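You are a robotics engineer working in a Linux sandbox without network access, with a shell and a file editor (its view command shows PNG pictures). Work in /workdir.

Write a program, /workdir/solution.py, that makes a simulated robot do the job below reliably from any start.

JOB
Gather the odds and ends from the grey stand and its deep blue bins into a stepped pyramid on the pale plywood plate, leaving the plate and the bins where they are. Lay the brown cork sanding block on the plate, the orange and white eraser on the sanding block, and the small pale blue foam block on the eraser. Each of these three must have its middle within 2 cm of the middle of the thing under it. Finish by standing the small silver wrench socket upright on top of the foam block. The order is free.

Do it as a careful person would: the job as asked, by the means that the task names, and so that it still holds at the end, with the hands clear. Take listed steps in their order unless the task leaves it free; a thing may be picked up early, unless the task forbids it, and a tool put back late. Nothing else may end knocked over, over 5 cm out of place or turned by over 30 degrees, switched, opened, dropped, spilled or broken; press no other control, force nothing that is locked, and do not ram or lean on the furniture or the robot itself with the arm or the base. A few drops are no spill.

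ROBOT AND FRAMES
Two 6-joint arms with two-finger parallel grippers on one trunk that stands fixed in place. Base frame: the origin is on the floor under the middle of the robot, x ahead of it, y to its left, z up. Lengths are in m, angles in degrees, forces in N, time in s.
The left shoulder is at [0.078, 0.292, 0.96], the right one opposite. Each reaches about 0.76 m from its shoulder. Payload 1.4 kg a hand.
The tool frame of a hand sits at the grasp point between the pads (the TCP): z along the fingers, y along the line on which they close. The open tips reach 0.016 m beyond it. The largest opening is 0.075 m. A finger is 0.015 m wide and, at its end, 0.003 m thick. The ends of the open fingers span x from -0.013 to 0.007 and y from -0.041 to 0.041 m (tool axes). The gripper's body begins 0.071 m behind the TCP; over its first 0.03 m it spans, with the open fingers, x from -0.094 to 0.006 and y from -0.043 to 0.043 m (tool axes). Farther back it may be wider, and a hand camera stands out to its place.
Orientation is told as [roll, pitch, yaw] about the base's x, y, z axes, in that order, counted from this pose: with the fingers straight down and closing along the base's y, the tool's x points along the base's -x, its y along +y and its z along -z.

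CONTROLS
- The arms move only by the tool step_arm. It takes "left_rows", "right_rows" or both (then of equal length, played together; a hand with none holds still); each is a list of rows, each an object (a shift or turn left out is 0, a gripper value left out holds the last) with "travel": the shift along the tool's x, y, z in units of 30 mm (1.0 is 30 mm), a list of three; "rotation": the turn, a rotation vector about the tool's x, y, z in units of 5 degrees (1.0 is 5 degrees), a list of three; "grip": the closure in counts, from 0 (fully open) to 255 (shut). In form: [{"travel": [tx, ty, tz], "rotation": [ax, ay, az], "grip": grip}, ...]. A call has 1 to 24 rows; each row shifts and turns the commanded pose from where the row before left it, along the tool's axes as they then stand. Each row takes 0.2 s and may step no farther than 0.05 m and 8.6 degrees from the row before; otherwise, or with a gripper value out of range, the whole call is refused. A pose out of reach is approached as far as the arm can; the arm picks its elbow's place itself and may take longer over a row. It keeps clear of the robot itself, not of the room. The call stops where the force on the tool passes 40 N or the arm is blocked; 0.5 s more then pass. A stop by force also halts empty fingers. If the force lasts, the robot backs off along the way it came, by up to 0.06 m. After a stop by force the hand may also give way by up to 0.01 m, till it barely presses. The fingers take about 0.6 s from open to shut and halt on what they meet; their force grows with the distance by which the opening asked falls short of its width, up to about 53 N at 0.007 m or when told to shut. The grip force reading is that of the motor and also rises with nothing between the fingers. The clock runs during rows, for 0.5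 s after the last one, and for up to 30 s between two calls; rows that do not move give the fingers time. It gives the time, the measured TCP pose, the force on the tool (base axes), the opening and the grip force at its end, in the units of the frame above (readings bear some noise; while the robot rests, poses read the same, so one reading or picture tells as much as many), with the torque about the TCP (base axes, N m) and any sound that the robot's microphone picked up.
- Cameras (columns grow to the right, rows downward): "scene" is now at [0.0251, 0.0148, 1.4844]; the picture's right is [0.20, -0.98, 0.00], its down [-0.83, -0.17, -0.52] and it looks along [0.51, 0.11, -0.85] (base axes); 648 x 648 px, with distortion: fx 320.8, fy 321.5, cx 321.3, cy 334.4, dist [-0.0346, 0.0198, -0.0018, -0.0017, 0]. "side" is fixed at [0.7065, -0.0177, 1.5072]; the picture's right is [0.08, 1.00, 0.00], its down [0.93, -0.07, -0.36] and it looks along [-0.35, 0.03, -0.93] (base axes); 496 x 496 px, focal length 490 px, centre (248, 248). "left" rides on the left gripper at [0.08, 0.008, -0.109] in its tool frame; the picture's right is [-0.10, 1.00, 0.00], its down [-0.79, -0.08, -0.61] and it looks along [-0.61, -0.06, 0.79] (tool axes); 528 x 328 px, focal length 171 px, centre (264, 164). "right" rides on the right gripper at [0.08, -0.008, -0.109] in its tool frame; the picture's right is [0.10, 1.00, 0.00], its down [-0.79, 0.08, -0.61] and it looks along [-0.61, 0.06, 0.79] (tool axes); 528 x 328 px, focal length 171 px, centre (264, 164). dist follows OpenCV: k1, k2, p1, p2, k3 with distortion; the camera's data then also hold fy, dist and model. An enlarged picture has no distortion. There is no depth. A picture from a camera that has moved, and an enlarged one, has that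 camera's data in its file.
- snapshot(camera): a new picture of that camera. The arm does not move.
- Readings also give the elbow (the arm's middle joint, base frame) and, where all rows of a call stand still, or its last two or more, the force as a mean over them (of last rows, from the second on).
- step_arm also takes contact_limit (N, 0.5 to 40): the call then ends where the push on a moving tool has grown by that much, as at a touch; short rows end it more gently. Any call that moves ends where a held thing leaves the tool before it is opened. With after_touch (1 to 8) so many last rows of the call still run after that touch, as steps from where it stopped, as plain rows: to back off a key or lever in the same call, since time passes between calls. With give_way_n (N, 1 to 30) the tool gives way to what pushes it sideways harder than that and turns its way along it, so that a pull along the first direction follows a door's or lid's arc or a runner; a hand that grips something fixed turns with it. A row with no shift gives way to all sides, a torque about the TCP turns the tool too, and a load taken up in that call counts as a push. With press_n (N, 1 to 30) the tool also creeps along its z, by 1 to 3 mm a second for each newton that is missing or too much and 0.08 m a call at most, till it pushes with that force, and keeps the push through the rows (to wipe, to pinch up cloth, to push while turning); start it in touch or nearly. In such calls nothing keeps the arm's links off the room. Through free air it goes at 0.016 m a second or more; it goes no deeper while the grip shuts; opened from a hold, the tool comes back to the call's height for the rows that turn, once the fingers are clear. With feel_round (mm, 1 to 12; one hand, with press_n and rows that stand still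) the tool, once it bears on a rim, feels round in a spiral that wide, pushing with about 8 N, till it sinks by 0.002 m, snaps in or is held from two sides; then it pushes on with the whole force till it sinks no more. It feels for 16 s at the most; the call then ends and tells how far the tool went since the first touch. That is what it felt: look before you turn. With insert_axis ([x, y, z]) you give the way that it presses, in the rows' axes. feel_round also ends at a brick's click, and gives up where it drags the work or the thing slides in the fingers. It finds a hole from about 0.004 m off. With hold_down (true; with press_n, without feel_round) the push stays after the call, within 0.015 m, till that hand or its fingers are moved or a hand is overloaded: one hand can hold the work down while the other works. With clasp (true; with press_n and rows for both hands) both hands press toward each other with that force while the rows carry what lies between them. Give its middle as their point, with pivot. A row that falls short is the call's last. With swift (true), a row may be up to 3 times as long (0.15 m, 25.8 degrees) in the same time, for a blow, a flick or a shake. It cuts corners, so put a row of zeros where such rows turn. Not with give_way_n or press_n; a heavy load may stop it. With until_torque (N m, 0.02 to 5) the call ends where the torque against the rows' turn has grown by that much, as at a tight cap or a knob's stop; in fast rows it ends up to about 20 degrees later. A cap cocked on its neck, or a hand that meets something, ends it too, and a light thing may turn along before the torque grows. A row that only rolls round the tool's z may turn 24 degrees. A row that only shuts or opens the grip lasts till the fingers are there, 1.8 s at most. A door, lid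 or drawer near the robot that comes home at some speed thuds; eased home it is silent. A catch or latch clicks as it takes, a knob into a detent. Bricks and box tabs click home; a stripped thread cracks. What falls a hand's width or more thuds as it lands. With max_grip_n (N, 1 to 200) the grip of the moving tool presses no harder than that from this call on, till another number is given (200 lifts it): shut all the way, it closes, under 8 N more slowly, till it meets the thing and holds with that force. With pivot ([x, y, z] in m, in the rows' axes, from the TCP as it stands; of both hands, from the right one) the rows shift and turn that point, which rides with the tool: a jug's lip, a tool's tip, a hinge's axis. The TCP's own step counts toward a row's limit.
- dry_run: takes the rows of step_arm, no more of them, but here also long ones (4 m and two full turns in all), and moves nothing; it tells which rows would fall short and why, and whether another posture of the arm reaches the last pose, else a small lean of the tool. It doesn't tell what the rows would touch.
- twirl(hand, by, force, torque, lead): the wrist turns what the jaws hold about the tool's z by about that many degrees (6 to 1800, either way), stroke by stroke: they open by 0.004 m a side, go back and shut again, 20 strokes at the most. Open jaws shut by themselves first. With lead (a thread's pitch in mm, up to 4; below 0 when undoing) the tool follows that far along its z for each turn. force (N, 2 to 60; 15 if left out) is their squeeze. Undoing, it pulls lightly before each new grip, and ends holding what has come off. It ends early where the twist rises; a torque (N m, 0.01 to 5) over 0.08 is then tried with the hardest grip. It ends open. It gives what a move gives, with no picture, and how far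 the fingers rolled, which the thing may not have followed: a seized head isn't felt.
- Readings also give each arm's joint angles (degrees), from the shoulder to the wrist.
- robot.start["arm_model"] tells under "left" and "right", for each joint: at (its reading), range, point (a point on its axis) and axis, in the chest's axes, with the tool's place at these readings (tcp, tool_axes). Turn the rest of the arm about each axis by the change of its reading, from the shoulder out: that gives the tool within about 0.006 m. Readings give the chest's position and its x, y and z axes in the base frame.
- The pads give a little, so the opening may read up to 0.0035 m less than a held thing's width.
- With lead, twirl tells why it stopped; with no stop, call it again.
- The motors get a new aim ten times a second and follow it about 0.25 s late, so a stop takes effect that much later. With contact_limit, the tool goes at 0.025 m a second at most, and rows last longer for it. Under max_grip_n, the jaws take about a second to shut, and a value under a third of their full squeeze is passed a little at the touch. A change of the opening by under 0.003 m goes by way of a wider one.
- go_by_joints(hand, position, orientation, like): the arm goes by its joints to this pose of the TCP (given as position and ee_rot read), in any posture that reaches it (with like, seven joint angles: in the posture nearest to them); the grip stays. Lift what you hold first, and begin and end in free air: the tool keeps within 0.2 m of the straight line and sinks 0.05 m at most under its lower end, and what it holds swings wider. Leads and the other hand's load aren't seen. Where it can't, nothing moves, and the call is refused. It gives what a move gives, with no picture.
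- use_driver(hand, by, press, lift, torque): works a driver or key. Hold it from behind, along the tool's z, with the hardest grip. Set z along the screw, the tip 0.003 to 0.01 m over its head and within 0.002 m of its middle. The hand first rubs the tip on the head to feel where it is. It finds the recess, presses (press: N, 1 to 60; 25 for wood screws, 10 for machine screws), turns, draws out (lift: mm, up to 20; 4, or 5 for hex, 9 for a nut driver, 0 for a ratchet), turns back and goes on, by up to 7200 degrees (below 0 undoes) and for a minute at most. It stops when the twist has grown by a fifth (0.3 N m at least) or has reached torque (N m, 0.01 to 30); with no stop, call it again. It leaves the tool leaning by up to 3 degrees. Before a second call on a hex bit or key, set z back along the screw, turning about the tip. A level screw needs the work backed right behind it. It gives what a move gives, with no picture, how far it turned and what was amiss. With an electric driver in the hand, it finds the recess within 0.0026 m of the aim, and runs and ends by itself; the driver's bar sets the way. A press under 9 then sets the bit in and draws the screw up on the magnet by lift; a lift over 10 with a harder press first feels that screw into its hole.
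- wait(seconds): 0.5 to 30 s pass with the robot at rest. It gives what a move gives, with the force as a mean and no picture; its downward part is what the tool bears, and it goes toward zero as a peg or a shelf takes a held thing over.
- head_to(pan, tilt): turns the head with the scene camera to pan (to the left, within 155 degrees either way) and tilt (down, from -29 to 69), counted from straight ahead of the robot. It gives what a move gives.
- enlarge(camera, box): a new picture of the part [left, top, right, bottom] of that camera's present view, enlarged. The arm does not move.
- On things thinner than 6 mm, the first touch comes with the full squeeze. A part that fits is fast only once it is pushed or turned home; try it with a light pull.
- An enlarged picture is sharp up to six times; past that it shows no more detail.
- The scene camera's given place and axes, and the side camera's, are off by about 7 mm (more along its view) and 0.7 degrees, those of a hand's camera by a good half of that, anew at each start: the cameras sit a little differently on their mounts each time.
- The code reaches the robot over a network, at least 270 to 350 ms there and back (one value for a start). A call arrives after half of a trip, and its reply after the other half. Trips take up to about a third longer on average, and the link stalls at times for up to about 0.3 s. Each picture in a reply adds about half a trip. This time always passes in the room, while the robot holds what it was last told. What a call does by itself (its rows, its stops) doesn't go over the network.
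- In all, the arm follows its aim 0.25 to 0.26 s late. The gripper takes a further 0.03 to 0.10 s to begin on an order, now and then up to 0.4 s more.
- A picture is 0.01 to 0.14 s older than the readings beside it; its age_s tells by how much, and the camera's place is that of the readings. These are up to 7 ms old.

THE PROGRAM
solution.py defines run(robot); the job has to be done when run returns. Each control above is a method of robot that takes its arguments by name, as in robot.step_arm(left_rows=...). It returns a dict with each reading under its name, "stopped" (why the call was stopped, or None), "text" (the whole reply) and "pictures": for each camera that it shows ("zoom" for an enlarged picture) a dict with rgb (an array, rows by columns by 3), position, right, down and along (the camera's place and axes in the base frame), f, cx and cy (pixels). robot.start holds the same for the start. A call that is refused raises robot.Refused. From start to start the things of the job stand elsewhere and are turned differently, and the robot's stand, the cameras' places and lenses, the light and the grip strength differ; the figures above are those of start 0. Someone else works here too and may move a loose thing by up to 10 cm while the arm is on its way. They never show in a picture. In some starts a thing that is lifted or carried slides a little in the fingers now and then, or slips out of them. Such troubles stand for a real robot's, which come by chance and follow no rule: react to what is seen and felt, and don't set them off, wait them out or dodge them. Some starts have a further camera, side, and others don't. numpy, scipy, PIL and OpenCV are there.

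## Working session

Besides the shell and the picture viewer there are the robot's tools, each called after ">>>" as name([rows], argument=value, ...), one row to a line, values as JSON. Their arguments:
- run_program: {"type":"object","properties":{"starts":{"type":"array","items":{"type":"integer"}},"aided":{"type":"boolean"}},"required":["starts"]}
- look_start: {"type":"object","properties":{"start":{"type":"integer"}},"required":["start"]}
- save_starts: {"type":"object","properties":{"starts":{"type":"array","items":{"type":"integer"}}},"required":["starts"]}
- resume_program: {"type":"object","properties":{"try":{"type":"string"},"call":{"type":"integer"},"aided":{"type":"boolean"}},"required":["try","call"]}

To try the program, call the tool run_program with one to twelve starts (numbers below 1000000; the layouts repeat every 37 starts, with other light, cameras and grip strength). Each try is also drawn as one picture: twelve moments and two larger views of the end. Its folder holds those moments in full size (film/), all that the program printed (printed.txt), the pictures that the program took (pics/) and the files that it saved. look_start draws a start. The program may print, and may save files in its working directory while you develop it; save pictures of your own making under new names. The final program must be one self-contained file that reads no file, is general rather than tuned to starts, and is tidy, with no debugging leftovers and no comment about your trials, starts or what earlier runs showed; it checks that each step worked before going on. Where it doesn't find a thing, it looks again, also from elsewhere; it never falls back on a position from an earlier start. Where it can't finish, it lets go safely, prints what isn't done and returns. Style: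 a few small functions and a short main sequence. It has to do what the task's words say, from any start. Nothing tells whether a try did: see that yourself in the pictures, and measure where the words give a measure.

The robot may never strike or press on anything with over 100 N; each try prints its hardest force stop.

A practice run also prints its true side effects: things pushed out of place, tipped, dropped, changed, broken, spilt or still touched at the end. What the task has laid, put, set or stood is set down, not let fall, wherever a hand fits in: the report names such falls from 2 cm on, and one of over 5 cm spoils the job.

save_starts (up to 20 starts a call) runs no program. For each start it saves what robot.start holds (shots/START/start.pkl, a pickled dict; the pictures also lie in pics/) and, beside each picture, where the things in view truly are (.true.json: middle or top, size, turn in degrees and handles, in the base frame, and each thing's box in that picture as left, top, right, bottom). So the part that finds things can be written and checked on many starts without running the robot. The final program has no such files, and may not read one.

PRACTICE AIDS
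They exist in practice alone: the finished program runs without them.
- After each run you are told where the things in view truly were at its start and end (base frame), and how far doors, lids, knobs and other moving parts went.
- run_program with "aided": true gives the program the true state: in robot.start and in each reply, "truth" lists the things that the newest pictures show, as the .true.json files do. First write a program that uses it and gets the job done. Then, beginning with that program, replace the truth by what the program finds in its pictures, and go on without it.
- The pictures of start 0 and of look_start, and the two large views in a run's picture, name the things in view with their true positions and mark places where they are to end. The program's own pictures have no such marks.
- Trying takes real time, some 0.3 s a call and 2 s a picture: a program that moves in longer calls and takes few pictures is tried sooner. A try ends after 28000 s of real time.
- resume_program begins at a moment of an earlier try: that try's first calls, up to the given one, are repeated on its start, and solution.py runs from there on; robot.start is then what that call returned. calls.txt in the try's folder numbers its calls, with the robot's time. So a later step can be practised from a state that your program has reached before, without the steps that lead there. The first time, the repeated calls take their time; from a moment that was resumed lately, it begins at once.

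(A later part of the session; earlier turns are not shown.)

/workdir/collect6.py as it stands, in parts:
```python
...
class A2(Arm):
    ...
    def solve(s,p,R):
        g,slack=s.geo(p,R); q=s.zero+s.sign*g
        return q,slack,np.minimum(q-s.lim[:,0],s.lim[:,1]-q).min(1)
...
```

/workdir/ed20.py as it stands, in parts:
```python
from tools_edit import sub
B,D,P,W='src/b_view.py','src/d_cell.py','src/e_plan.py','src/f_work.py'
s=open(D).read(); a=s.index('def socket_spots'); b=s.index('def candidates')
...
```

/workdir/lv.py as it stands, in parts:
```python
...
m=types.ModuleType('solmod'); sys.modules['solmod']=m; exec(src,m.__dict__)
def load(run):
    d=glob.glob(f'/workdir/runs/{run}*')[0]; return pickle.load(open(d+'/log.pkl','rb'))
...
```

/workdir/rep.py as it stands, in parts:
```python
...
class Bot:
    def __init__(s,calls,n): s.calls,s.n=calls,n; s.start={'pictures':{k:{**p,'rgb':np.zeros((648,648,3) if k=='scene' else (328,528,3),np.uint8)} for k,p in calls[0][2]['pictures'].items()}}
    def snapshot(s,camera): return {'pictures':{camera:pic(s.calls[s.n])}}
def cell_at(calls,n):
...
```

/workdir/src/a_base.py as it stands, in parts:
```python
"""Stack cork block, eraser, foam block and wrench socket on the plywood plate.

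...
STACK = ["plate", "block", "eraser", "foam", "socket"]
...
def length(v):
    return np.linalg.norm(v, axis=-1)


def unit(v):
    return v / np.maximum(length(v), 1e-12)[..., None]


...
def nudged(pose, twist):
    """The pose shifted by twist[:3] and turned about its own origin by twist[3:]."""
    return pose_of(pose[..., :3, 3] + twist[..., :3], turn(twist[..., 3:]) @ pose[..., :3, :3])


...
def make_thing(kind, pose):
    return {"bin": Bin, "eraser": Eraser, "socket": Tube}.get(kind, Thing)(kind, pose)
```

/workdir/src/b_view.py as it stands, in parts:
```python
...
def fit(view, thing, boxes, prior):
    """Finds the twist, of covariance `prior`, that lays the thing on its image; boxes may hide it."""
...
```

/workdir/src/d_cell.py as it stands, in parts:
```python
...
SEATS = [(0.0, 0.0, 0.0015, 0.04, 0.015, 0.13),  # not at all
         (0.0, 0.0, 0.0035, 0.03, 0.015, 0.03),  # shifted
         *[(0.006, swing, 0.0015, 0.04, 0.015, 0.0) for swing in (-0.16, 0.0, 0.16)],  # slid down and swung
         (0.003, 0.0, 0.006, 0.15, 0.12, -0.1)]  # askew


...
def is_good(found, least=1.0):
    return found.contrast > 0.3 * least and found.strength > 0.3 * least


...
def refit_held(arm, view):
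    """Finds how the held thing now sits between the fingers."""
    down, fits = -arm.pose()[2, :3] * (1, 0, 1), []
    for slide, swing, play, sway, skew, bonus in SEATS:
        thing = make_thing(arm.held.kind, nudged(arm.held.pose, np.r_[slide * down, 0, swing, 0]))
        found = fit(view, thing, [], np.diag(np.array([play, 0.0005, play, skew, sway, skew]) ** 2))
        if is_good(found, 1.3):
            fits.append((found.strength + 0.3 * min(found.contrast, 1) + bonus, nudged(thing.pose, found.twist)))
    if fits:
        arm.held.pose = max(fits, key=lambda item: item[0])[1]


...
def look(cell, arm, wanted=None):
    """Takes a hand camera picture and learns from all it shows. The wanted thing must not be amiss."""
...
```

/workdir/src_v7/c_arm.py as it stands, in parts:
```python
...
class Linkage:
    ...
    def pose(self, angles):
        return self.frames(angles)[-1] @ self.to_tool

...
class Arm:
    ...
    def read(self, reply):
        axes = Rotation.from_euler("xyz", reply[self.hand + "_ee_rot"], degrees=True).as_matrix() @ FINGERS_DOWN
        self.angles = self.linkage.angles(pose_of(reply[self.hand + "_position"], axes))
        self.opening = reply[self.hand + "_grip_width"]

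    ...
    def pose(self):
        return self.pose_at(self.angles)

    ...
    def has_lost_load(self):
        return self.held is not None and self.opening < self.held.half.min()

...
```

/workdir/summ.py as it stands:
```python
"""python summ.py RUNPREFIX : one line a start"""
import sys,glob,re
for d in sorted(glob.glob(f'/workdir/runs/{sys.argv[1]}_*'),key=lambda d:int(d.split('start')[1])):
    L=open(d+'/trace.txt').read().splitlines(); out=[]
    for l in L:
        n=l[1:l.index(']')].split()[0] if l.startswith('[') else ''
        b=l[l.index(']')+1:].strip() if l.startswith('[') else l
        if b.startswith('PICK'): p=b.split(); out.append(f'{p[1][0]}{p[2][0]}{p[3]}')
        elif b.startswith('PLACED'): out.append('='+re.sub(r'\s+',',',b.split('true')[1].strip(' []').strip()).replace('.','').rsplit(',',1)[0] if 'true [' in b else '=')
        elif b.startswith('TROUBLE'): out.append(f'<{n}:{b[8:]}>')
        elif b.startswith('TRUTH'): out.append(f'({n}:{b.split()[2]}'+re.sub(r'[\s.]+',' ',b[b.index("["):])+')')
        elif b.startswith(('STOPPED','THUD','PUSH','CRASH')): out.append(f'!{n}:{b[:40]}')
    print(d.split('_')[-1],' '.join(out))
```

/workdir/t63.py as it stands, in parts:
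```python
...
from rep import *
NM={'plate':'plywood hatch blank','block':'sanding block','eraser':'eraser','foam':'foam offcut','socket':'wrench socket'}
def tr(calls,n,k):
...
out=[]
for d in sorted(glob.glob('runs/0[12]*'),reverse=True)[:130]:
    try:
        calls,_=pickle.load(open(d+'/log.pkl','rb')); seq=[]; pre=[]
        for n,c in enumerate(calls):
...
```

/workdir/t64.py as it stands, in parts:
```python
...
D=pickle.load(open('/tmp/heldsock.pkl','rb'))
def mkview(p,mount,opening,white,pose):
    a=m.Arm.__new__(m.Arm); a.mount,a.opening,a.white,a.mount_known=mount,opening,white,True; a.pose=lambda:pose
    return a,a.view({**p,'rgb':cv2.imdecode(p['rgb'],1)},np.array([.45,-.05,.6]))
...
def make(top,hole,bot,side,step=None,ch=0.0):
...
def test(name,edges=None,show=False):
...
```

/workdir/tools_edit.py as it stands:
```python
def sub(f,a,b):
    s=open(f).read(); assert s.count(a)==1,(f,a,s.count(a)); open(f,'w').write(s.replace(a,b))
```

```bash
cd /workdir && cat > t65.py <<'E'
import sys,inspect; A=sys.argv[1:]; sys.argv=['x','none']
from t64 import *
def mk(slide,along,pen,extra):
    SE=[(0.0, 0.0, 0.0015,0, 0.04, 0.015, 0.13),(0.0, 0.0, 0.0035,0, 0.03, 0.015, 0.03),*[(slide, swing, 0.0015,along, 0.04, 0.015, 0.0) for swing in (-0.16, 0.0, 0.16)],(0.003, 0.0, 0.006,0, 0.15, 0.12, -0.1)]+([(extra,0,.0015,along,.08,.015,0)] if extra else [])
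    def refit_held(arm, view):
        down, fits = -arm.pose()[2, :3] * (1, 0, 1), []
        for slide, swing, play, along, sway, skew, bonus in SE:
            thing = m.make_thing(arm.held.kind, m.nudged(arm.held.pose, np.r_[slide * down, 0, swing, 0]))
            prior=np.diag(np.array([play, 0.0005, play, skew, sway, skew]) ** 2); prior[:3,:3]+=along**2*np.outer(down,down)
            found = m.fit(view, thing, [], prior)
            if m.is_good(found, 1.3):
                fits.append((found.strength + 0.3 * min(found.contrast, 1) + bonus-pen*found.twist@np.linalg.solve(prior,found.twist), m.nudged(thing.pose, found.twist)))
        if fits: arm.held.pose = max(fits, key=lambda item: item[0])[1]
    return refit_held
if __name__=='__main__':
  for a in A:
    *p,step=eval(a); m.refit_held=mk(*p)
    test(a,make(8.6,7.05,8.6,9.25,step),True)
E
(timeout 560 python t65.py .008,.005,0,0,0 .008,.005,0.005,0,0 .008,.005,0.005,0,-.36  > /tmp/a0.txt 2>&1 &) ; timeout 560 python t65.py .006,0,.005,.016,0 .006,0,.01,.016,0 .006,0.002,.008,.016,-.36; sleep 3; cat /tmp/a0.txt
```

```text
   026_start55 [96, 98, 100] [-2.9 -6.9 -0.8 65.8] [7, 1, 2]
   025_start81 [93, 96] [ -5.7 -10.9  -3.7  61.7] [2, 4]
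   022_start39 [126, 130] [-2.3 -4.1  0.4 59.6] [2, 0]
   012_start7 [130, 132, 135] [ 4.6  1.4 -0.1 59.0] [1, 1, 1]
.006,0,.005,.016,0 median [ 0.3 -0.4 -0.2 67.3] mad [ 0.9  1.2  0.7  3.0] bad 4 0
   022_start39 [126, 130] [-2.3 -4.1  0.4 59.6] [2, 0]
   012_start7 [130, 132, 135] [ 4.6  1.4 -0.1 59.0] [1, 1, 1]
.006,0,.01,.016,0 median [ 0.3 -0.5 -0.2 67.3] mad [ 0.8  1.0  0.7  3.0] bad 2 0
   025_start81 [93, 96] [ -6.3 -11.4  -3.4  53.9] [2, 4]
   012_start7 [130, 132, 135] [ 4.6  1.0 -0.5 48.0] [1, 1, 1]
.006,0.002,.008,.016,-.36 median [ 0.7 -0.2 -0.3 61.6] mad [ 0.9  1.1  0.7  3.1] bad 3 0
   027_start60 [153, 155, 157] [ 4.7  3.8 -6.2 66.6] [1, 9, 8]
   026_start55 [96, 98, 100] [ -4.0 -10.5  -1.8  68.4] [7, 1, 2]
   025_start81 [93, 96] [ -5.7 -10.9  -3.7  61.7] [2, 4]
   022_start39 [126, 130] [ 1.3 -2.9 10.9 68.2] [2, 0]
   014_start19 [129, 133] [ 3.2 -0.1  8.7 66.3] [1, 1]
   012_start7 [130, 132, 135] [ 4.6  1.4 -0.1 59.0] [1, 1, 1]
.008,.005,0,0,0 median [ 0.4 -0.4 -0.3 67.6] mad [ 1.0  1.2  1.0  2.7] bad 4 3
   027_start60 [153, 155, 157] [ 4.7  3.8 -6.2 66.6] [1, 9, 8]
   025_start81 [93, 96] [ -5.7 -10.9  -3.7  61.7] [2, 4]
   022_start39 [126, 130] [ 1.3 -2.9 10.9 68.2] [2, 0]
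   012_start7 [130, 132, 135] [ 4.6  1.4 -0.1 59.0] [1, 1, 1]
.008,.005,0.005,0,0 median [ 0.4 -0.4 -0.3 67.5] mad [ 0.9  1.1  0.9  2.9] bad 3 2
   025_start81 [93, 96] [ -6.3 -11.4  -3.4  53.9] [2, 4]
   012_start7 [130, 132, 135] [ 4.6  1.0 -0.5 48.0] [1, 1, 1]
.008,.005,0.005,0,-.36 median [ 0.7 -0.2 -0.3 61.6] mad [ 0.9  1.1  0.7  3.1] bad 3 0
```

```bash
cd /workdir && cat > t68.py <<'E'
# data: sequences of held looks (block, eraser, foam) with the truth in the tool frame
import sys,glob,copy
from rep import *
NM={'plate':'plywood hatch blank','block':'sanding block','eraser':'eraser','foam':'foam offcut','socket':'wrench socket'}
def tr(calls,n,k):
    for t in calls[n][2].get('truth') or []:
        if t['name']==NM[k]: return t
out=[]; part=int(sys.argv[1])
for d in sorted(glob.glob('runs/0[12]*'),reverse=True)[part:90:2]:
    try:
        calls,_=pickle.load(open(d+'/log.pkl','rb')); seqs={}; last=None
        for n,c in enumerate(calls):
            if c[0]!='snapshot' or c[1]['camera'] not in('left','right'): continue
            cell,arm=cell_at(calls,n)
            if not arm.held or arm.held.kind=='socket': last=None; continue
            k=arm.held.kind; sup=m.STACK[m.STACK.index(k)-1]
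            if last is None: last=seqs.setdefault((k,n),[])
            s,f=tr(calls,n,k),tr(calls,n,sup)
            if not(s and f and sup in cell.things) or arm.has_lost_load() or len(last)>2: continue
            h=arm.held.pose.copy()
            try: m.look(cell,arm)
            except m.Trouble: continue
            true=np.linalg.inv(arm.pose())@np.r_[np.subtract(s['centre'],f['centre'])+cell.things[sup].middle,1]
            last.append((n,c[2]['pictures'][arm.hand],arm.mount,arm.opening,arm.white,arm.pose(),h,true[:3],s.get('tilt',0)))
        out+=[(d[5:],k,q) for (k,n),q in seqs.items() if len(q)>=2 and q[0][0]==n]
    except Exception as e: print(d,repr(e)[:80])
pickle.dump(out,open(f'/tmp/heldall{part}.pkl','wb')); print(len(out))
E
(timeout 570 python t68.py 0 > /tmp/a0.txt 2>&1 &); timeout 570 python t68.py 1; sleep 10; cat /tmp/a0.txt
```

```text
runs/024_start41 FileNotFoundError(2, 'No such file or directory')
runs/015_start22 FileNotFoundError(2, 'No such file or directory')
115
runs/024_start72 FileNotFoundError(2, 'No such file or directory')
runs/023_start72 FileNotFoundError(2, 'No such file or directory')
runs/016_start0 FileNotFoundError(2, 'No such file or directory')
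110
```

```bash
cd /workdir && cat > t69.py <<'E'
import sys; A=sys.argv[1:]; sys.argv=['x']
import t64; t64.D=[]; 
from t65 import *
D=sum((pickle.load(open(f'/tmp/heldall{k}.pkl','rb')) for k in (0,1)),[])
V=[[mkview(*s[1:6]) for s in seq[:3]] for d,k,seq in D]
for a in A:
    fn=mk(*eval(a)); R={}
    for (d,k,seq),vs in zip(D,V):
        held=m.make_thing(k,seq[0][6].copy())
        for s,(arm,v) in zip(seq,vs): arm.held=held; fn(arm,v)
        P=s[5]; e=P[:3,:3]@(s[7]-held.middle); f=m.unit(P[:3,0]*(1,1,0))
        r=(e@f*1000,e[2]*1000,np.degrees(np.arccos(min(1,abs((P@held.pose)[2,2]))))-s[8]); R.setdefault(k,[]).append(r)
        if abs(r[0])>4.5 or abs(r[1])>4.5 or abs(r[2])>5: print('  ',d,k,[x[0] for x in seq],np.array(r),[x[8] for x in seq],'slid',(s[7]-seq[0][6][:3,3])*1000)
    for k,r in R.items(): r=np.array(r); med=np.median(r,0); print(a,k,len(r),'median',med,'mad',np.mean(np.abs(r-med),0).round(2).tolist(),flush=True)
E
sed -i 's/^D=pickle.load(open(.\/tmp\/heldsock.pkl.,.rb.))/D=pickle.load(open("\/tmp\/heldsock.pkl","rb"))/' t64.py
(timeout 570 python t69.py .006,0,0,0 > /tmp/a0.txt 2>&1 &); timeout 570 python t69.py .006,0,.01,.016; sleep 3; cat /tmp/a0.txt
```

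```text
bash: 12314 Killed                     timeout 570 python t69.py .006,0,.01,.016
```

```bash
cd /workdir && free -g | head -2; pkill -f t69.py; cat > t69.py <<'E'
import sys; part=sys.argv[1]; A=sys.argv[2:]; sys.argv=['x']
from rep import *
np.set_printoptions(precision=1,suppress=True,linewidth=220,floatmode='fixed',sign=' ')
s=open('t64.py').read(); exec(s[s.index('def mkview'):s.index('V=[[')]); s=open('t65.py').read(); exec(s[s.index('def mk('):s.index("if __name__")])
D=pickle.load(open(f'/tmp/heldall{part}.pkl','rb')); R={}
for d,k,seq in D:
    vs=[mkview(*s[1:6]) for s in seq[:3]]; rs=[]
    for a in A:
        fn=mk(*eval(a)); held=m.make_thing(k,seq[0][6].copy())
        for s,(arm,v) in zip(seq,vs): arm.held=held; fn(arm,v)
        P=s[5]; e=P[:3,:3]@(s[7]-held.middle); f=m.unit(P[:3,0]*(1,1,0))
        r=(e@f*1000,e[2]*1000,np.degrees(np.arccos(min(1,abs((P@held.pose)[2,2]))))-s[8]); R.setdefault((k,a),[]).append(r); rs.append(r)
    if (np.abs(rs)>(4.5,4.5,5)).any(): print('  ',d,k,seq[0][0],*np.array(rs),[x[8] for x in seq],'slid',(s[7]-seq[0][6][:3,3])*1000,flush=True)
for k,r in sorted(R.items()): r=np.array(r); med=np.median(r,0); print(k,len(r),'median',med,'mad',np.mean(np.abs(r-med),0).round(2).tolist(),flush=True)
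E
(timeout 570 python t69.py 0 .006,0,0,0 .006,0,.01,.016 .006,0,.005,.016 > /tmp/a0.txt 2>&1 &); timeout 570 python t69.py 1 .006,0,0,0 .006,0,.01,.016 .006,0,.005,.016; sleep 8; cat /tmp/a0.txt
```

```text
               total        used        free      shared  buff/cache   available
Mem:               3           0           3           0           0           3
   027_start68 eraser 55 [ 5.0  1.3 -0.1] [ 5.0  1.3 -0.1] [ 5.0  1.3 -0.1] [0, 1] slid [ 5.7  0.6 -0.8]
   027_start62 foam 142 [  -0.3   -0.5 -176.2] [  -0.3   -0.5 -176.2] [  -0.3   -0.5 -176.2] [178, 178] slid [-3.1 -0.3  0.5]
   025_start73 block 18 [-5.9  0.6 -3.8] [-5.9  0.6 -3.8] [-5.9  0.6 -3.8] [3, 3, 4] slid [-4.3 -4.6  2.8]
   025_start73 foam 148 [ -3.9  -7.0 -87.6] [ -3.9  -7.0 -87.6] [ -3.9  -7.0 -87.6] [89, 89] slid [-2.0  8.7  8.5]
   021_start35 block 51 [-11.3  -9.6   7.3] [-11.3  -9.6   7.3] [-11.3  -9.6   7.3] [1, 8, 71] slid [-10.5  -2.3  10.8]
   020_start20 foam 79 [ -9.5   1.2 -88.7] [ -9.5   1.2 -88.7] [ -9.5   1.2 -88.7] [89, 88, 89] slid [-2.2  0.2  2.2]
   017_start20 foam 140 [  -1.6    1.5 -177.3] [  -1.6    1.5 -177.3] [  -1.6    1.5 -177.3] [178, 178] slid [ 0.7 -1.1 -3.2]
   017_start11 block 42 [ 6.3  2.3  1.1] [ 6.3  2.3  1.1] [ 6.3  2.3  1.1] [11, 10] slid [-0.4 -1.8  2.5]
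   017_start11 foam 178 [-7.3  0.1  1.2] [-7.3  0.1  1.2] [-7.3  0.1  1.2] [1, 0] slid [-7.7 -0.6 -0.8]
   017_start11 foam 203 [ -3.0  13.4 -86.3] [ -3.0  13.4 -86.3] [ -3.0  13.4 -86.3] [70, 89, 91] slid [ 3.4 -0.6 -9.2]
   017_start11 foam 223 [  5.4   2.1 -89.8] [  5.4   2.1 -89.8] [  5.4   2.1 -89.8] [90, 90] slid [ 4.3 -2.8 -1.9]
   014_start22 foam 103 [-4.5 -3.8 -4.2] [-4.5 -3.8 -4.2] [-4.5 -3.8 -4.2] [1, 5] slid [-0.1  0.0  0.8]
   013_start14 eraser 94 [-22.2   5.7 -13.7] [-22.2   5.7 -13.7] [-22.2   5.7 -13.7] [13, 14] slid [-21.7   0.4  -7.4]
('block', '.006,0,.005,.016') 38 median [-1.2  0.4 -0.6] mad [1.66, 0.84, 0.99]
('block', '.006,0,.01,.016') 38 median [-1.2  0.4 -0.6] mad [1.64, 0.83, 0.99]
('block', '.006,0,0,0') 38 median [-1.2  0.4 -0.6] mad [1.69, 0.86, 1.02]
('eraser', '.006,0,.005,.016') 35 median [ 0.4 -0.4 -0.4] mad [1.68, 0.81, 1.06]
('eraser', '.006,0,.01,.016') 35 median [ 0.4 -0.4 -0.4] mad [1.66, 0.83, 1.05]
('eraser', '.006,0,0,0') 35 median [ 0.4 -0.4 -0.4] mad [1.68, 0.81, 1.06]
('foam', '.006,0,.005,.016') 42 median [-0.5 -0.7 -0.8] mad [1.56, 1.33, 17.46]
('foam', '.006,0,.01,.016') 42 median [-0.5 -0.7 -0.8] mad [1.55, 1.33, 17.46]
('foam', '.006,0,0,0') 42 median [-0.5 -0.7 -0.8] mad [1.56, 1.33, 17.46]
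   025_start54 foam 106 [-4.6 -2.4 73.9] [-4.6 -2.4 73.9] [-4.6 -2.4 73.9] [92, 15, 16] slid [ 4.0 -6.3  4.9]
   025_start54 foam 136 [ -1.4   0.5 -84.1] [ -2.9  11.0 -78.9] [ -2.9  11.0 -78.9] [91, 88, 85] slid [-6.6  0.0  3.1]
   025_start54 foam 203 [  -1.7    2.8 -176.5] [  -1.7    2.8 -176.5] [  -1.7    2.8 -176.5] [179, 178] slid [-5.1 -0.1 -2.3]
   025_start41 eraser 54 [ 0.8 -1.1 -6.7] [ 0.8 -1.1 -6.7] [ 0.8 -1.1 -6.7] [8, 7] slid [ 1.2 -1.1  2.4]
   022_start72 block 74 [-6.0  6.6 -8.6] [-6.0  6.6 -8.6] [-6.0  6.6 -8.6] [1, 9, 9] slid [-3.8 -7.9  3.1]
   022_start38 block 50 [21.7  5.4 -1.8] [21.7  5.4 -1.8] [21.7  5.4 -1.8] [3, 2, 2] slid [  9.3  -9.7 -19.7]
   021_start44 foam 80 [-12.5  -5.6  -2.0] [-12.5  -5.6  -2.0] [-12.5  -5.6  -2.0] [1, 3] slid [-12.9  -4.2   3.3]
   021_start11 eraser 49 [ 2.7 -0.4 -8.4] [ 2.7 -0.4 -8.4] [ 2.7 -0.4 -8.4] [10, 9] slid [ 2.8 -1.0 -0.4]
   017_start18 block 21 [-36.3 -12.1  -1.3] [-36.3 -10.1  -2.1] [-36.3 -10.1  -2.1] [1, 3, 3] slid [-16.4  -6.5  36.3]
   017_start18 eraser 73 [ 1.5  5.1 -0.2] [ 1.5  5.1 -0.2] [ 1.5  5.1 -0.2] [1, 1] slid [ 1.2  2.6 -4.3]
   014_start21 eraser 69 [-0.6 -0.4 -5.1] [-0.6 -0.4 -5.1] [-0.6 -0.4 -5.1] [7, 6] slid [ 2.2  0.0  2.0]
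   013_start8 eraser 97 [   3.1    4.4 -171.9] [   3.1    4.4 -171.9] [   3.1    4.4 -171.9] [174, 175, 174] slid [ 1.5  0.8  0.1]
   013_start8 foam 146 [  -0.7   -0.5 -178.2] [  -0.7   -0.5 -178.2] [  -0.7   -0.5 -178.2] [180, 179] slid [-2.1 -0.7 -1.0]
('block', '.006,0,.005,.016') 36 median [-0.7  0.8 -0.6] mad [2.94, 1.12, 0.73]
('block', '.006,0,.01,.016') 36 median [-0.7  0.8 -0.6] mad [2.94, 1.12, 0.73]
('block', '.006,0,0,0') 36 median [-0.7  0.8 -0.6] mad [2.94, 1.17, 0.7]
('eraser', '.006,0,.005,.016') 38 median [ 0.7 -0.4 -0.5] mad [0.9, 1.2, 5.91]
('eraser', '.006,0,.01,.016') 38 median [ 0.6 -0.4 -0.5] mad [0.91, 1.19, 5.89]
('eraser', '.006,0,0,0') 38 median [ 0.7 -0.4 -0.5] mad [0.9, 1.2, 5.91]
('foam', '.006,0,.005,.016') 36 median [-0.7 -0.7 -1.4] mad [1.48, 1.12, 14.86]
('foam', '.006,0,.01,.016') 36 median [-0.7 -0.7 -1.4] mad [1.49, 1.13, 14.87]
('foam', '.006,0,0,0') 36 median [-0.7 -0.7 -1.3] mad [1.43, 0.84, 15.01]
```

```bash
cd /workdir && python - <<'E'
from tools_edit import sub
sub('src/d_cell.py','''         (0.003, 0.0, 0.006, 0.15, 0.12, -0.1)]  # askew
''','''         (0.003, 0.0, 0.006, 0.15, 0.12, -0.1),  # askew
         (0.016, 0.0, 0.0015, 0.08, 0.015, 0.0)]  # slid to the very tips, as only the smooth socket does
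''')
sub('src/d_cell.py','''    for slide, swing, play, sway, skew, bonus in SEATS:
        thing = make_thing(arm.held.kind, nudged(arm.held.pose, np.r_[slide * down, 0, swing, 0]))
        found = fit(view, thing, [], np.diag(np.array([play, 0.0005, play, skew, sway, skew]) ** 2))
        if is_good(found, 1.3):
            fits.append((found.strength + 0.3 * min(found.contrast, 1) + bonus, nudged(thing.pose, found.twist)))
''','''    for slide, swing, play, sway, skew, bonus in SEATS if arm.held.kind == "socket" else SEATS[:-1]:
        thing = make_thing(arm.held.kind, nudged(arm.held.pose, np.r_[slide * down, 0, swing, 0]))
        doubts = np.array([play, 0.0005, play, skew, sway, skew])
        found = fit(view, thing, [], np.diag(doubts ** 2))
        if is_good(found, 1.3):
            score = found.strength + 0.3 * min(found.contrast, 1) + bonus - 0.01 * length(found.twist / doubts) ** 2
            fits.append((score, nudged(thing.pose, found.twist)))
''')
E
./build.sh; (timeout 500 python t58.py 0 > /tmp/a0.txt 2>&1 &); timeout 500 python t58.py 1 | grep -v "left rank\|right rank"; sleep 5; grep -v "left rank\|right rank" /tmp/a0.txt
```

```text
1976 solution.py
head 31 ranks [31  0  0  0  0  0  0  0  0  0] false finds 0.03
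hand 51 ranks [44  0  0  0  0  0  0  0  0  7] false finds 0.12
time 26.4683620929718
head 38 ranks [38  0  0  0  0  0  0  0  0  0] false finds 0.16
hand 45 ranks [38  0  0  0  0  0  0  0  0  7] false finds 0.09
time 28.55009961128235
```

>>> run_program(starts=[66,60,75,76,77,78,79,80,82,83], aided=true)

```text
start 66: the program ran to its end; ended at 197 s after 113 calls; force stops 0; side effects: none; picture: runs/029_start66/film.png
truly, at the start (base frame, m): sanding block middle [0.563, -0.118, 0.615], turned 180.0 degrees; plywood hatch blank middle [0.384, -0.054, 0.606], turned -155.0 degrees; eraser middle [0.345, 0.15, 0.61], turned 180.0 degrees; foam offcut middle [0.515, 0.13, 0.615], turned 180.0 degrees; wrench socket middle [0.372, -0.166, 0.614], turned -40.0 degrees; tubing bin middle [0.345, 0.15, 0.662], turned 180.0 degrees; spares bin middle [0.515, 0.15, 0.662], turned 180.0 degrees; maroon dust sheet middle [0.296, 0.452, 0.67], its own corners [[0.617, 0.488, 0.369], [-0.013, 0.472, 0.393], [-0.036, 0.441, 0.467], [0.619, 0.422, 0.493]], 8% lying open; blue parts bin middle [0.745, 0.155, 0.637], turned -169.0 degrees; spanner middle [0.747, 0.14, 0.608], turned -92.0 degrees
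truly, at the end (base frame, m): sanding block middle [0.386, -0.055, 0.627], turned -170.0 degrees; plywood hatch blank middle [0.384, -0.054, 0.606], turned -155.0 degrees; eraser middle [0.387, -0.055, 0.648], turned -171.0 degrees; foam offcut middle [0.388, -0.056, 0.664], turned -171.0 degrees; wrench socket middle [0.389, -0.057, 0.689], turned -46.0 degrees; maroon dust sheet middle [0.296, 0.452, 0.67], its own corners [[0.617, 0.487, 0.369], [-0.013, 0.472, 0.393], [-0.036, 0.442, 0.467], [0.619, 0.422, 0.493]], 8% lying open
The stack stands.

start 60: the program ran to its end; ended at 262 s after 129 calls; force stops 0; side effects: none; picture: runs/029_start60/film.png
truly, at the start (base frame, m): sanding block middle [0.627, -0.003, 0.615], turned 180.0 degrees; plywood hatch blank middle [0.404, -0.07, 0.606], turned 163.0 degrees; eraser middle [0.387, 0.21, 0.61], turned 180.0 degrees; foam offcut middle [0.557, 0.19, 0.615], turned 180.0 degrees; wrench socket middle [0.551, -0.18, 0.614], turned -140.0 degrees; tubing bin middle [0.387, 0.21, 0.662], turned 180.0 degrees; spares bin middle [0.557, 0.21, 0.662], turned 180.0 degrees; maroon dust sheet middle [0.296, 0.452, 0.67], its own corners [[0.617, 0.487, 0.369], [-0.013, 0.472, 0.392], [-0.036, 0.442, 0.468], [0.619, 0.422, 0.493]], 8% lying open
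truly, at the end (base frame, m): sanding block middle [0.408, -0.069, 0.627], turned 163.0 degrees; plywood hatch blank middle [0.404, -0.07, 0.606], turned 163.0 degrees; eraser middle [0.413, -0.069, 0.648], turned -15.0 degrees; foam offcut middle [0.411, -0.069, 0.664], turned 167.0 degrees; wrench socket middle [0.412, -0.07, 0.689], turned -135.0 degrees
the fingers did not close on the eraser
The stack stands.

start 75: the program ran to its end; ended at 211 s after 103 calls; force stops 0; side effects: none; picture: runs/029_start75/film.png
truly, at the start (base frame, m): sanding block middle [0.639, -0.024, 0.615], turned 180.0 degrees; plywood hatch blank middle [0.49, -0.001, 0.606], turned -93.0 degrees; eraser middle [0.437, 0.227, 0.61], turned 180.0 degrees; foam offcut middle [0.607, 0.207, 0.615], turned 180.0 degrees; wrench socket middle [0.585, -0.169, 0.614], turned 32.0 degrees; tubing bin middle [0.437, 0.227, 0.662], turned 180.0 degrees; spares bin middle [0.607, 0.227, 0.662], turned 180.0 degrees; maroon dust sheet middle [0.347, 0.501, 0.67], its own corners [[0.671, 0.532, 0.372], [0.042, 0.516, 0.382], [0.008, 0.474, 0.484], [0.666, 0.474, 0.492]], 7% lying open
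truly, at the end (base frame, m): sanding block middle [0.492, 0.0, 0.627], turned -93.0 degrees; plywood hatch blank middle [0.49, -0.001, 0.606], turned -93.0 degrees; eraser middle [0.494, -0.004, 0.648], turned 89.0 degrees; foam offcut middle [0.491, -0.002, 0.664], turned -91.0 degrees; wrench socket middle [0.493, -0.002, 0.689], turned 35.0 degrees
The stack stands.

start 76: the program ran to its end; ended at 218 s after 101 calls; force stops 0; side effects: none; picture: runs/029_start76/film.png
truly, at the start (base frame, m): sanding block middle [0.672, -0.116, 0.615], turned 180.0 degrees; plywood hatch blank middle [0.491, -0.07, 0.606], turned 180.0 degrees; eraser middle [0.417, 0.15, 0.61], turned 180.0 degrees; foam offcut middle [0.587, 0.13, 0.615], turned 180.0 degrees; wrench socket middle [0.473, -0.144, 0.614], turned 142.0 degrees; tubing bin middle [0.417, 0.15, 0.662], turned 180.0 degrees; spares bin middle [0.587, 0.15, 0.662], turned 180.0 degrees; maroon dust sheet middle [0.296, 0.452, 0.67], its own corners [[0.617, 0.487, 0.37], [-0.011, 0.471, 0.392], [-0.038, 0.444, 0.469], [0.619, 0.422, 0.493]], 8% lying open
truly, at the end (base frame, m): sanding block middle [0.495, -0.071, 0.627], turned 180.0 degrees; plywood hatch blank middle [0.491, -0.07, 0.606], turned 180.0 degrees; eraser middle [0.501, -0.07, 0.648], turned 177.0 degrees; foam offcut middle [0.504, -0.071, 0.664], turned -157.0 degrees; wrench socket middle [0.502, -0.071, 0.689], turned 139.0 degrees; maroon dust sheet middle [0.296, 0.452, 0.67], its own corners [[0.617, 0.487, 0.369], [-0.011, 0.471, 0.392], [-0.038, 0.444, 0.469], [0.619, 0.422, 0.493]], 8% lying open
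The stack stands.

start 77: the program ran to its end; ended at 181 s after 99 calls; force stops 0; side effects: none; picture: runs/029_start77/film.png
truly, at the start (base frame, m): sanding block middle [0.618, 0.018, 0.615], turned 180.0 degrees; plywood hatch blank middle [0.358, 0.033, 0.606], turned -146.0 degrees; eraser middle [0.387, 0.264, 0.61], turned 180.0 degrees; foam offcut middle [0.557, 0.244, 0.615], turned 180.0 degrees; wrench socket middle [0.443, -0.125, 0.614], turned -128.0 degrees; tubing bin middle [0.387, 0.264, 0.662], turned 180.0 degrees; maroon dust sheet middle [0.297, 0.501, 0.67], its own corners [[0.621, 0.532, 0.372], [-0.008, 0.516, 0.382], [-0.042, 0.474, 0.484], [0.616, 0.474, 0.492]], 7% lying open; spares bin middle [0.557, 0.264, 0.662], turned 180.0 degrees
truly, at the end (base frame, m): sanding block middle [0.359, 0.032, 0.627], turned -146.0 degrees; plywood hatch blank middle [0.358, 0.033, 0.606], turned -146.0 degrees; eraser middle [0.36, 0.033, 0.648], turned 35.0 degrees; foam offcut middle [0.359, 0.033, 0.664], turned -145.0 degrees; wrench socket middle [0.359, 0.033, 0.689], turned -119.0 degrees; tubing bin middle [0.387, 0.264, 0.662], turned 180.0 degrees
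The stack stands.

start 78: the program ran to its end; ended at 207 s after 110 calls; force stops 0; side effects: none; picture: runs/029_start78/film.png
truly, at the start (base frame, m): sanding block middle [0.696, 0.052, 0.615], turned 180.0 degrees; plywood hatch blank middle [0.496, -0.086, 0.606], turned 108.0 degrees; eraser middle [0.337, 0.254, 0.61], turned 180.0 degrees; foam offcut middle [0.507, 0.234, 0.615], turned 180.0 degrees; wrench socket middle [0.382, -0.022, 0.614], turned 92.0 degrees; tubing bin middle [0.337, 0.254, 0.662], turned 180.0 degrees; spares bin middle [0.507, 0.254, 0.662], turned 180.0 degrees; maroon dust sheet middle [0.247, 0.501, 0.67], its own corners [[0.571, 0.532, 0.372], [-0.058, 0.516, 0.382], [-0.092, 0.474, 0.484], [0.566, 0.474, 0.492]], 7% lying open
truly, at the end (base frame, m): sanding block middle [0.5, -0.083, 0.627], turned 109.0 degrees; plywood hatch blank middle [0.496, -0.086, 0.606], turned 108.0 degrees; eraser middle [0.498, -0.083, 0.648], turned -86.0 degrees; foam offcut middle [0.501, -0.085, 0.664], turned -102.0 degrees; wrench socket middle [0.502, -0.085, 0.689], turned 93.0 degrees; tubing bin middle [0.337, 0.254, 0.662], turned 180.0 degrees
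The stack stands.

start 79: the program ran to its end; ended at 197 s after 103 calls; force stops 0; side effects: none; picture: runs/029_start79/film.png
truly, at the start (base frame, m): sanding block middle [0.615, 0.025, 0.615], turned 180.0 degrees; plywood hatch blank middle [0.435, 0.021, 0.606], turned -94.0 degrees; eraser middle [0.387, 0.256, 0.61], turned 180.0 degrees; foam offcut middle [0.557, 0.236, 0.615], turned 180.0 degrees; wrench socket middle [0.448, -0.108, 0.614], turned -88.0 degrees; tubing bin middle [0.387, 0.256, 0.662], turned 180.0 degrees; spares bin middle [0.557, 0.256, 0.662], turned 180.0 degrees; maroon dust sheet middle [0.297, 0.501, 0.67], its own corners [[0.621, 0.532, 0.372], [-0.008, 0.516, 0.382], [-0.042, 0.474, 0.484], [0.616, 0.474, 0.492]], 7% lying open
truly, at the end (base frame, m): sanding block middle [0.433, 0.021, 0.627], turned -93.0 degrees; plywood hatch blank middle [0.435, 0.021, 0.606], turned -94.0 degrees; eraser middle [0.435, 0.021, 0.648], turned 88.0 degrees; foam offcut middle [0.437, 0.022, 0.664], turned -92.0 degrees; wrench socket middle [0.436, 0.022, 0.689], turned -118.0 degrees; tubing bin middle [0.387, 0.256, 0.662], turned 180.0 degrees
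The stack stands.

start 80: the program ran to its end; ended at 184 s after 95 calls; force stops 0; side effects: none; picture: runs/029_start80/film.png
truly, at the start (base frame, m): sanding block middle [0.557, -0.113, 0.615], turned 180.0 degrees; plywood hatch blank middle [0.352, -0.027, 0.606], turned 164.0 degrees; eraser middle [0.387, 0.211, 0.61], turned 180.0 degrees; foam offcut middle [0.557, 0.191, 0.615], turned 180.0 degrees; wrench socket middle [0.411, -0.176, 0.614], turned -128.0 degrees; tubing bin middle [0.387, 0.211, 0.662], turned 180.0 degrees; spares bin middle [0.557, 0.211, 0.662], turned 180.0 degrees; maroon dust sheet middle [0.296, 0.452, 0.67], its own corners [[0.617, 0.487, 0.369], [-0.012, 0.471, 0.391], [-0.037, 0.443, 0.469], [0.619, 0.422, 0.493]], 8% lying open; blue parts bin middle [0.786, 0.216, 0.637], turned -169.0 degrees; spanner middle [0.788, 0.201, 0.608], turned -92.0 degrees
truly, at the end (base frame, m): sanding block middle [0.352, -0.027, 0.627], turned 164.0 degrees; plywood hatch blank middle [0.352, -0.027, 0.606], turned 164.0 degrees; eraser middle [0.355, -0.029, 0.648], turned 164.0 degrees; foam offcut middle [0.354, -0.03, 0.664], turned 164.0 degrees; wrench socket middle [0.357, -0.028, 0.689], turned -112.0 degrees
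the block has been moved
The stack stands.

start 82: the program ran to its end; ended at 204 s after 109 calls; force stops 0; side effects: none; picture: runs/029_start82/film.png
truly, at the start (base frame, m): sanding block middle [0.648, -0.02, 0.615], turned 180.0 degrees; plywood hatch blank middle [0.476, 0.058, 0.606], turned -174.0 degrees; eraser middle [0.387, 0.258, 0.61], turned 180.0 degrees; foam offcut middle [0.557, 0.238, 0.615], turned 180.0 degrees; wrench socket middle [0.521, -0.058, 0.614], turned -128.0 degrees; tubing bin middle [0.387, 0.258, 0.662], turned 180.0 degrees; spares bin middle [0.557, 0.258, 0.662], turned 180.0 degrees; maroon dust sheet middle [0.297, 0.501, 0.67], its own corners [[0.621, 0.532, 0.372], [-0.008, 0.516, 0.382], [-0.042, 0.474, 0.484], [0.616, 0.474, 0.492]], 7% lying open
truly, at the end (base frame, m): sanding block middle [0.477, 0.059, 0.627], turned -175.0 degrees; plywood hatch blank middle [0.476, 0.058, 0.606], turned -174.0 degrees; eraser middle [0.478, 0.06, 0.648], turned -175.0 degrees; foam offcut middle [0.481, 0.059, 0.664], turned -175.0 degrees; wrench socket middle [0.48, 0.059, 0.689], turned -98.0 degrees
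The stack stands.

start 83: the program ran to its end; ended at 200 s after 101 calls; force stops 0; side effects: none; picture: runs/029_start83/film.png
truly, at the start (base frame, m): sanding block middle [0.687, 0.093, 0.615], turned -180.0 degrees; plywood hatch blank middle [0.388, 0.068, 0.606], turned 106.0 degrees; eraser middle [0.437, 0.305, 0.61], turned -180.0 degrees; foam offcut middle [0.607, 0.285, 0.615], turned -180.0 degrees; wrench socket middle [0.534, 0.009, 0.614], turned -35.0 degrees; tubing bin middle [0.437, 0.305, 0.662], turned -180.0 degrees; maroon dust sheet middle [0.346, 0.501, 0.67], its own corners [[0.671, 0.533, 0.372], [0.042, 0.516, 0.382], [0.007, 0.474, 0.484], [0.665, 0.474, 0.492]], 7% lying open; spares bin middle [0.607, 0.305, 0.662], turned -180.0 degrees
truly, at the end (base frame, m): sanding block middle [0.391, 0.065, 0.627], turned 121.0 degrees; plywood hatch blank middle [0.388, 0.068, 0.606], turned 106.0 degrees; eraser middle [0.391, 0.067, 0.648], turned 122.0 degrees; foam offcut middle [0.39, 0.068, 0.664], turned -57.0 degrees; wrench socket middle [0.391, 0.067, 0.689], turned -43.0 degrees
The stack stands.
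```

```bash
cd /workdir && cp -r src src_v8 && python summ.py 029 2>&1 | cut -c1-170 | head -70; df -h /workdir | tail -1
```

```text
start60 br1.2 =4,1 el1.2 (40:eraser[ 4 86 0 ] tilt 0) <44:the fingers did not close on the eraser> el3.5 (60:eraser[ 1 -6 0 ] tilt 0) =4,1 fl0.6 (87:foam[ 3 -3 0 ] tilt 0
start66 br0.4 =2,-1 er1.0 (43:eraser[ 0 -2 0 ] tilt 1) =0,-1 fl0.8 (77:foam[ 2 -1 0 ] tilt 0) =1,-1 sr0.0 (99:socket[0 2 0 ] tilt 0) =1,-1
start75 br1.3 =2,1 el1.2 =2,-4 fl3.9 (67:foam[3 1 3 ] tilt 2) =-3,2 sr0.4 =2,0
start76 br1.1 =4,-1 er4.3 =4,2 fl2.9 (64:foam[2 0 0 ] tilt 0) (65:foam[-2 -2 2 ] tilt 1) =3,-1 sr0.3 =-2,0
start77 bl1.0 =1,-1 el1.3 =1,1 fl0.9 (64:foam[3 0 0 ] tilt 0) =-1,0 sr0.0 (84:socket[0 2 0 ] tilt 1) =0,0
start78 bl2.8 =4,3 el4.2 =-2,0 fl1.4 (72:foam[ 3 -1 0 ] tilt 0) =3,-2 sr0.1 =1,0
start79 br1.2 =-2,0 el1.4 (43:eraser[ 0 -2 0 ] tilt 0) =2,0 fl0.4 (67:foam[ 3 -2 1 ] tilt 0) =2,1 sr0.1 =-1,0
start80 br0.2 (7:block[-53 0 0 ] tilt 0) <8:the block has been moved> br0.6 =0,0 el0.9 (39:eraser[ 1 -3 0 ] tilt 0) =2,-2 fl0.8 (63:foam[2 0 0 ] tilt 0) =-1,-1 sr0.0 =3,2
start82 br1.1 =1,1 el0.9 (45:eraser[ 0 -2 0 ] tilt 0) =1,1 fl0.6 (67:foam[2 0 0 ] tilt 0) =3,-1 sr0.7 =-1,0
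start83 bl1.6 (16:block[ 0 -2 0 ] tilt 0) =2,-3 el1.0 (39:eraser[ 0 -3 0 ] tilt 0) =1,2 fl2.8 (65:foam[3 0 2 ] tilt 4) =-1,1 sl0.9 (88:socket[3 0 1 ] tilt 4) =1,-1
/dev/vda        252G  6.9G   75G   9% /
```

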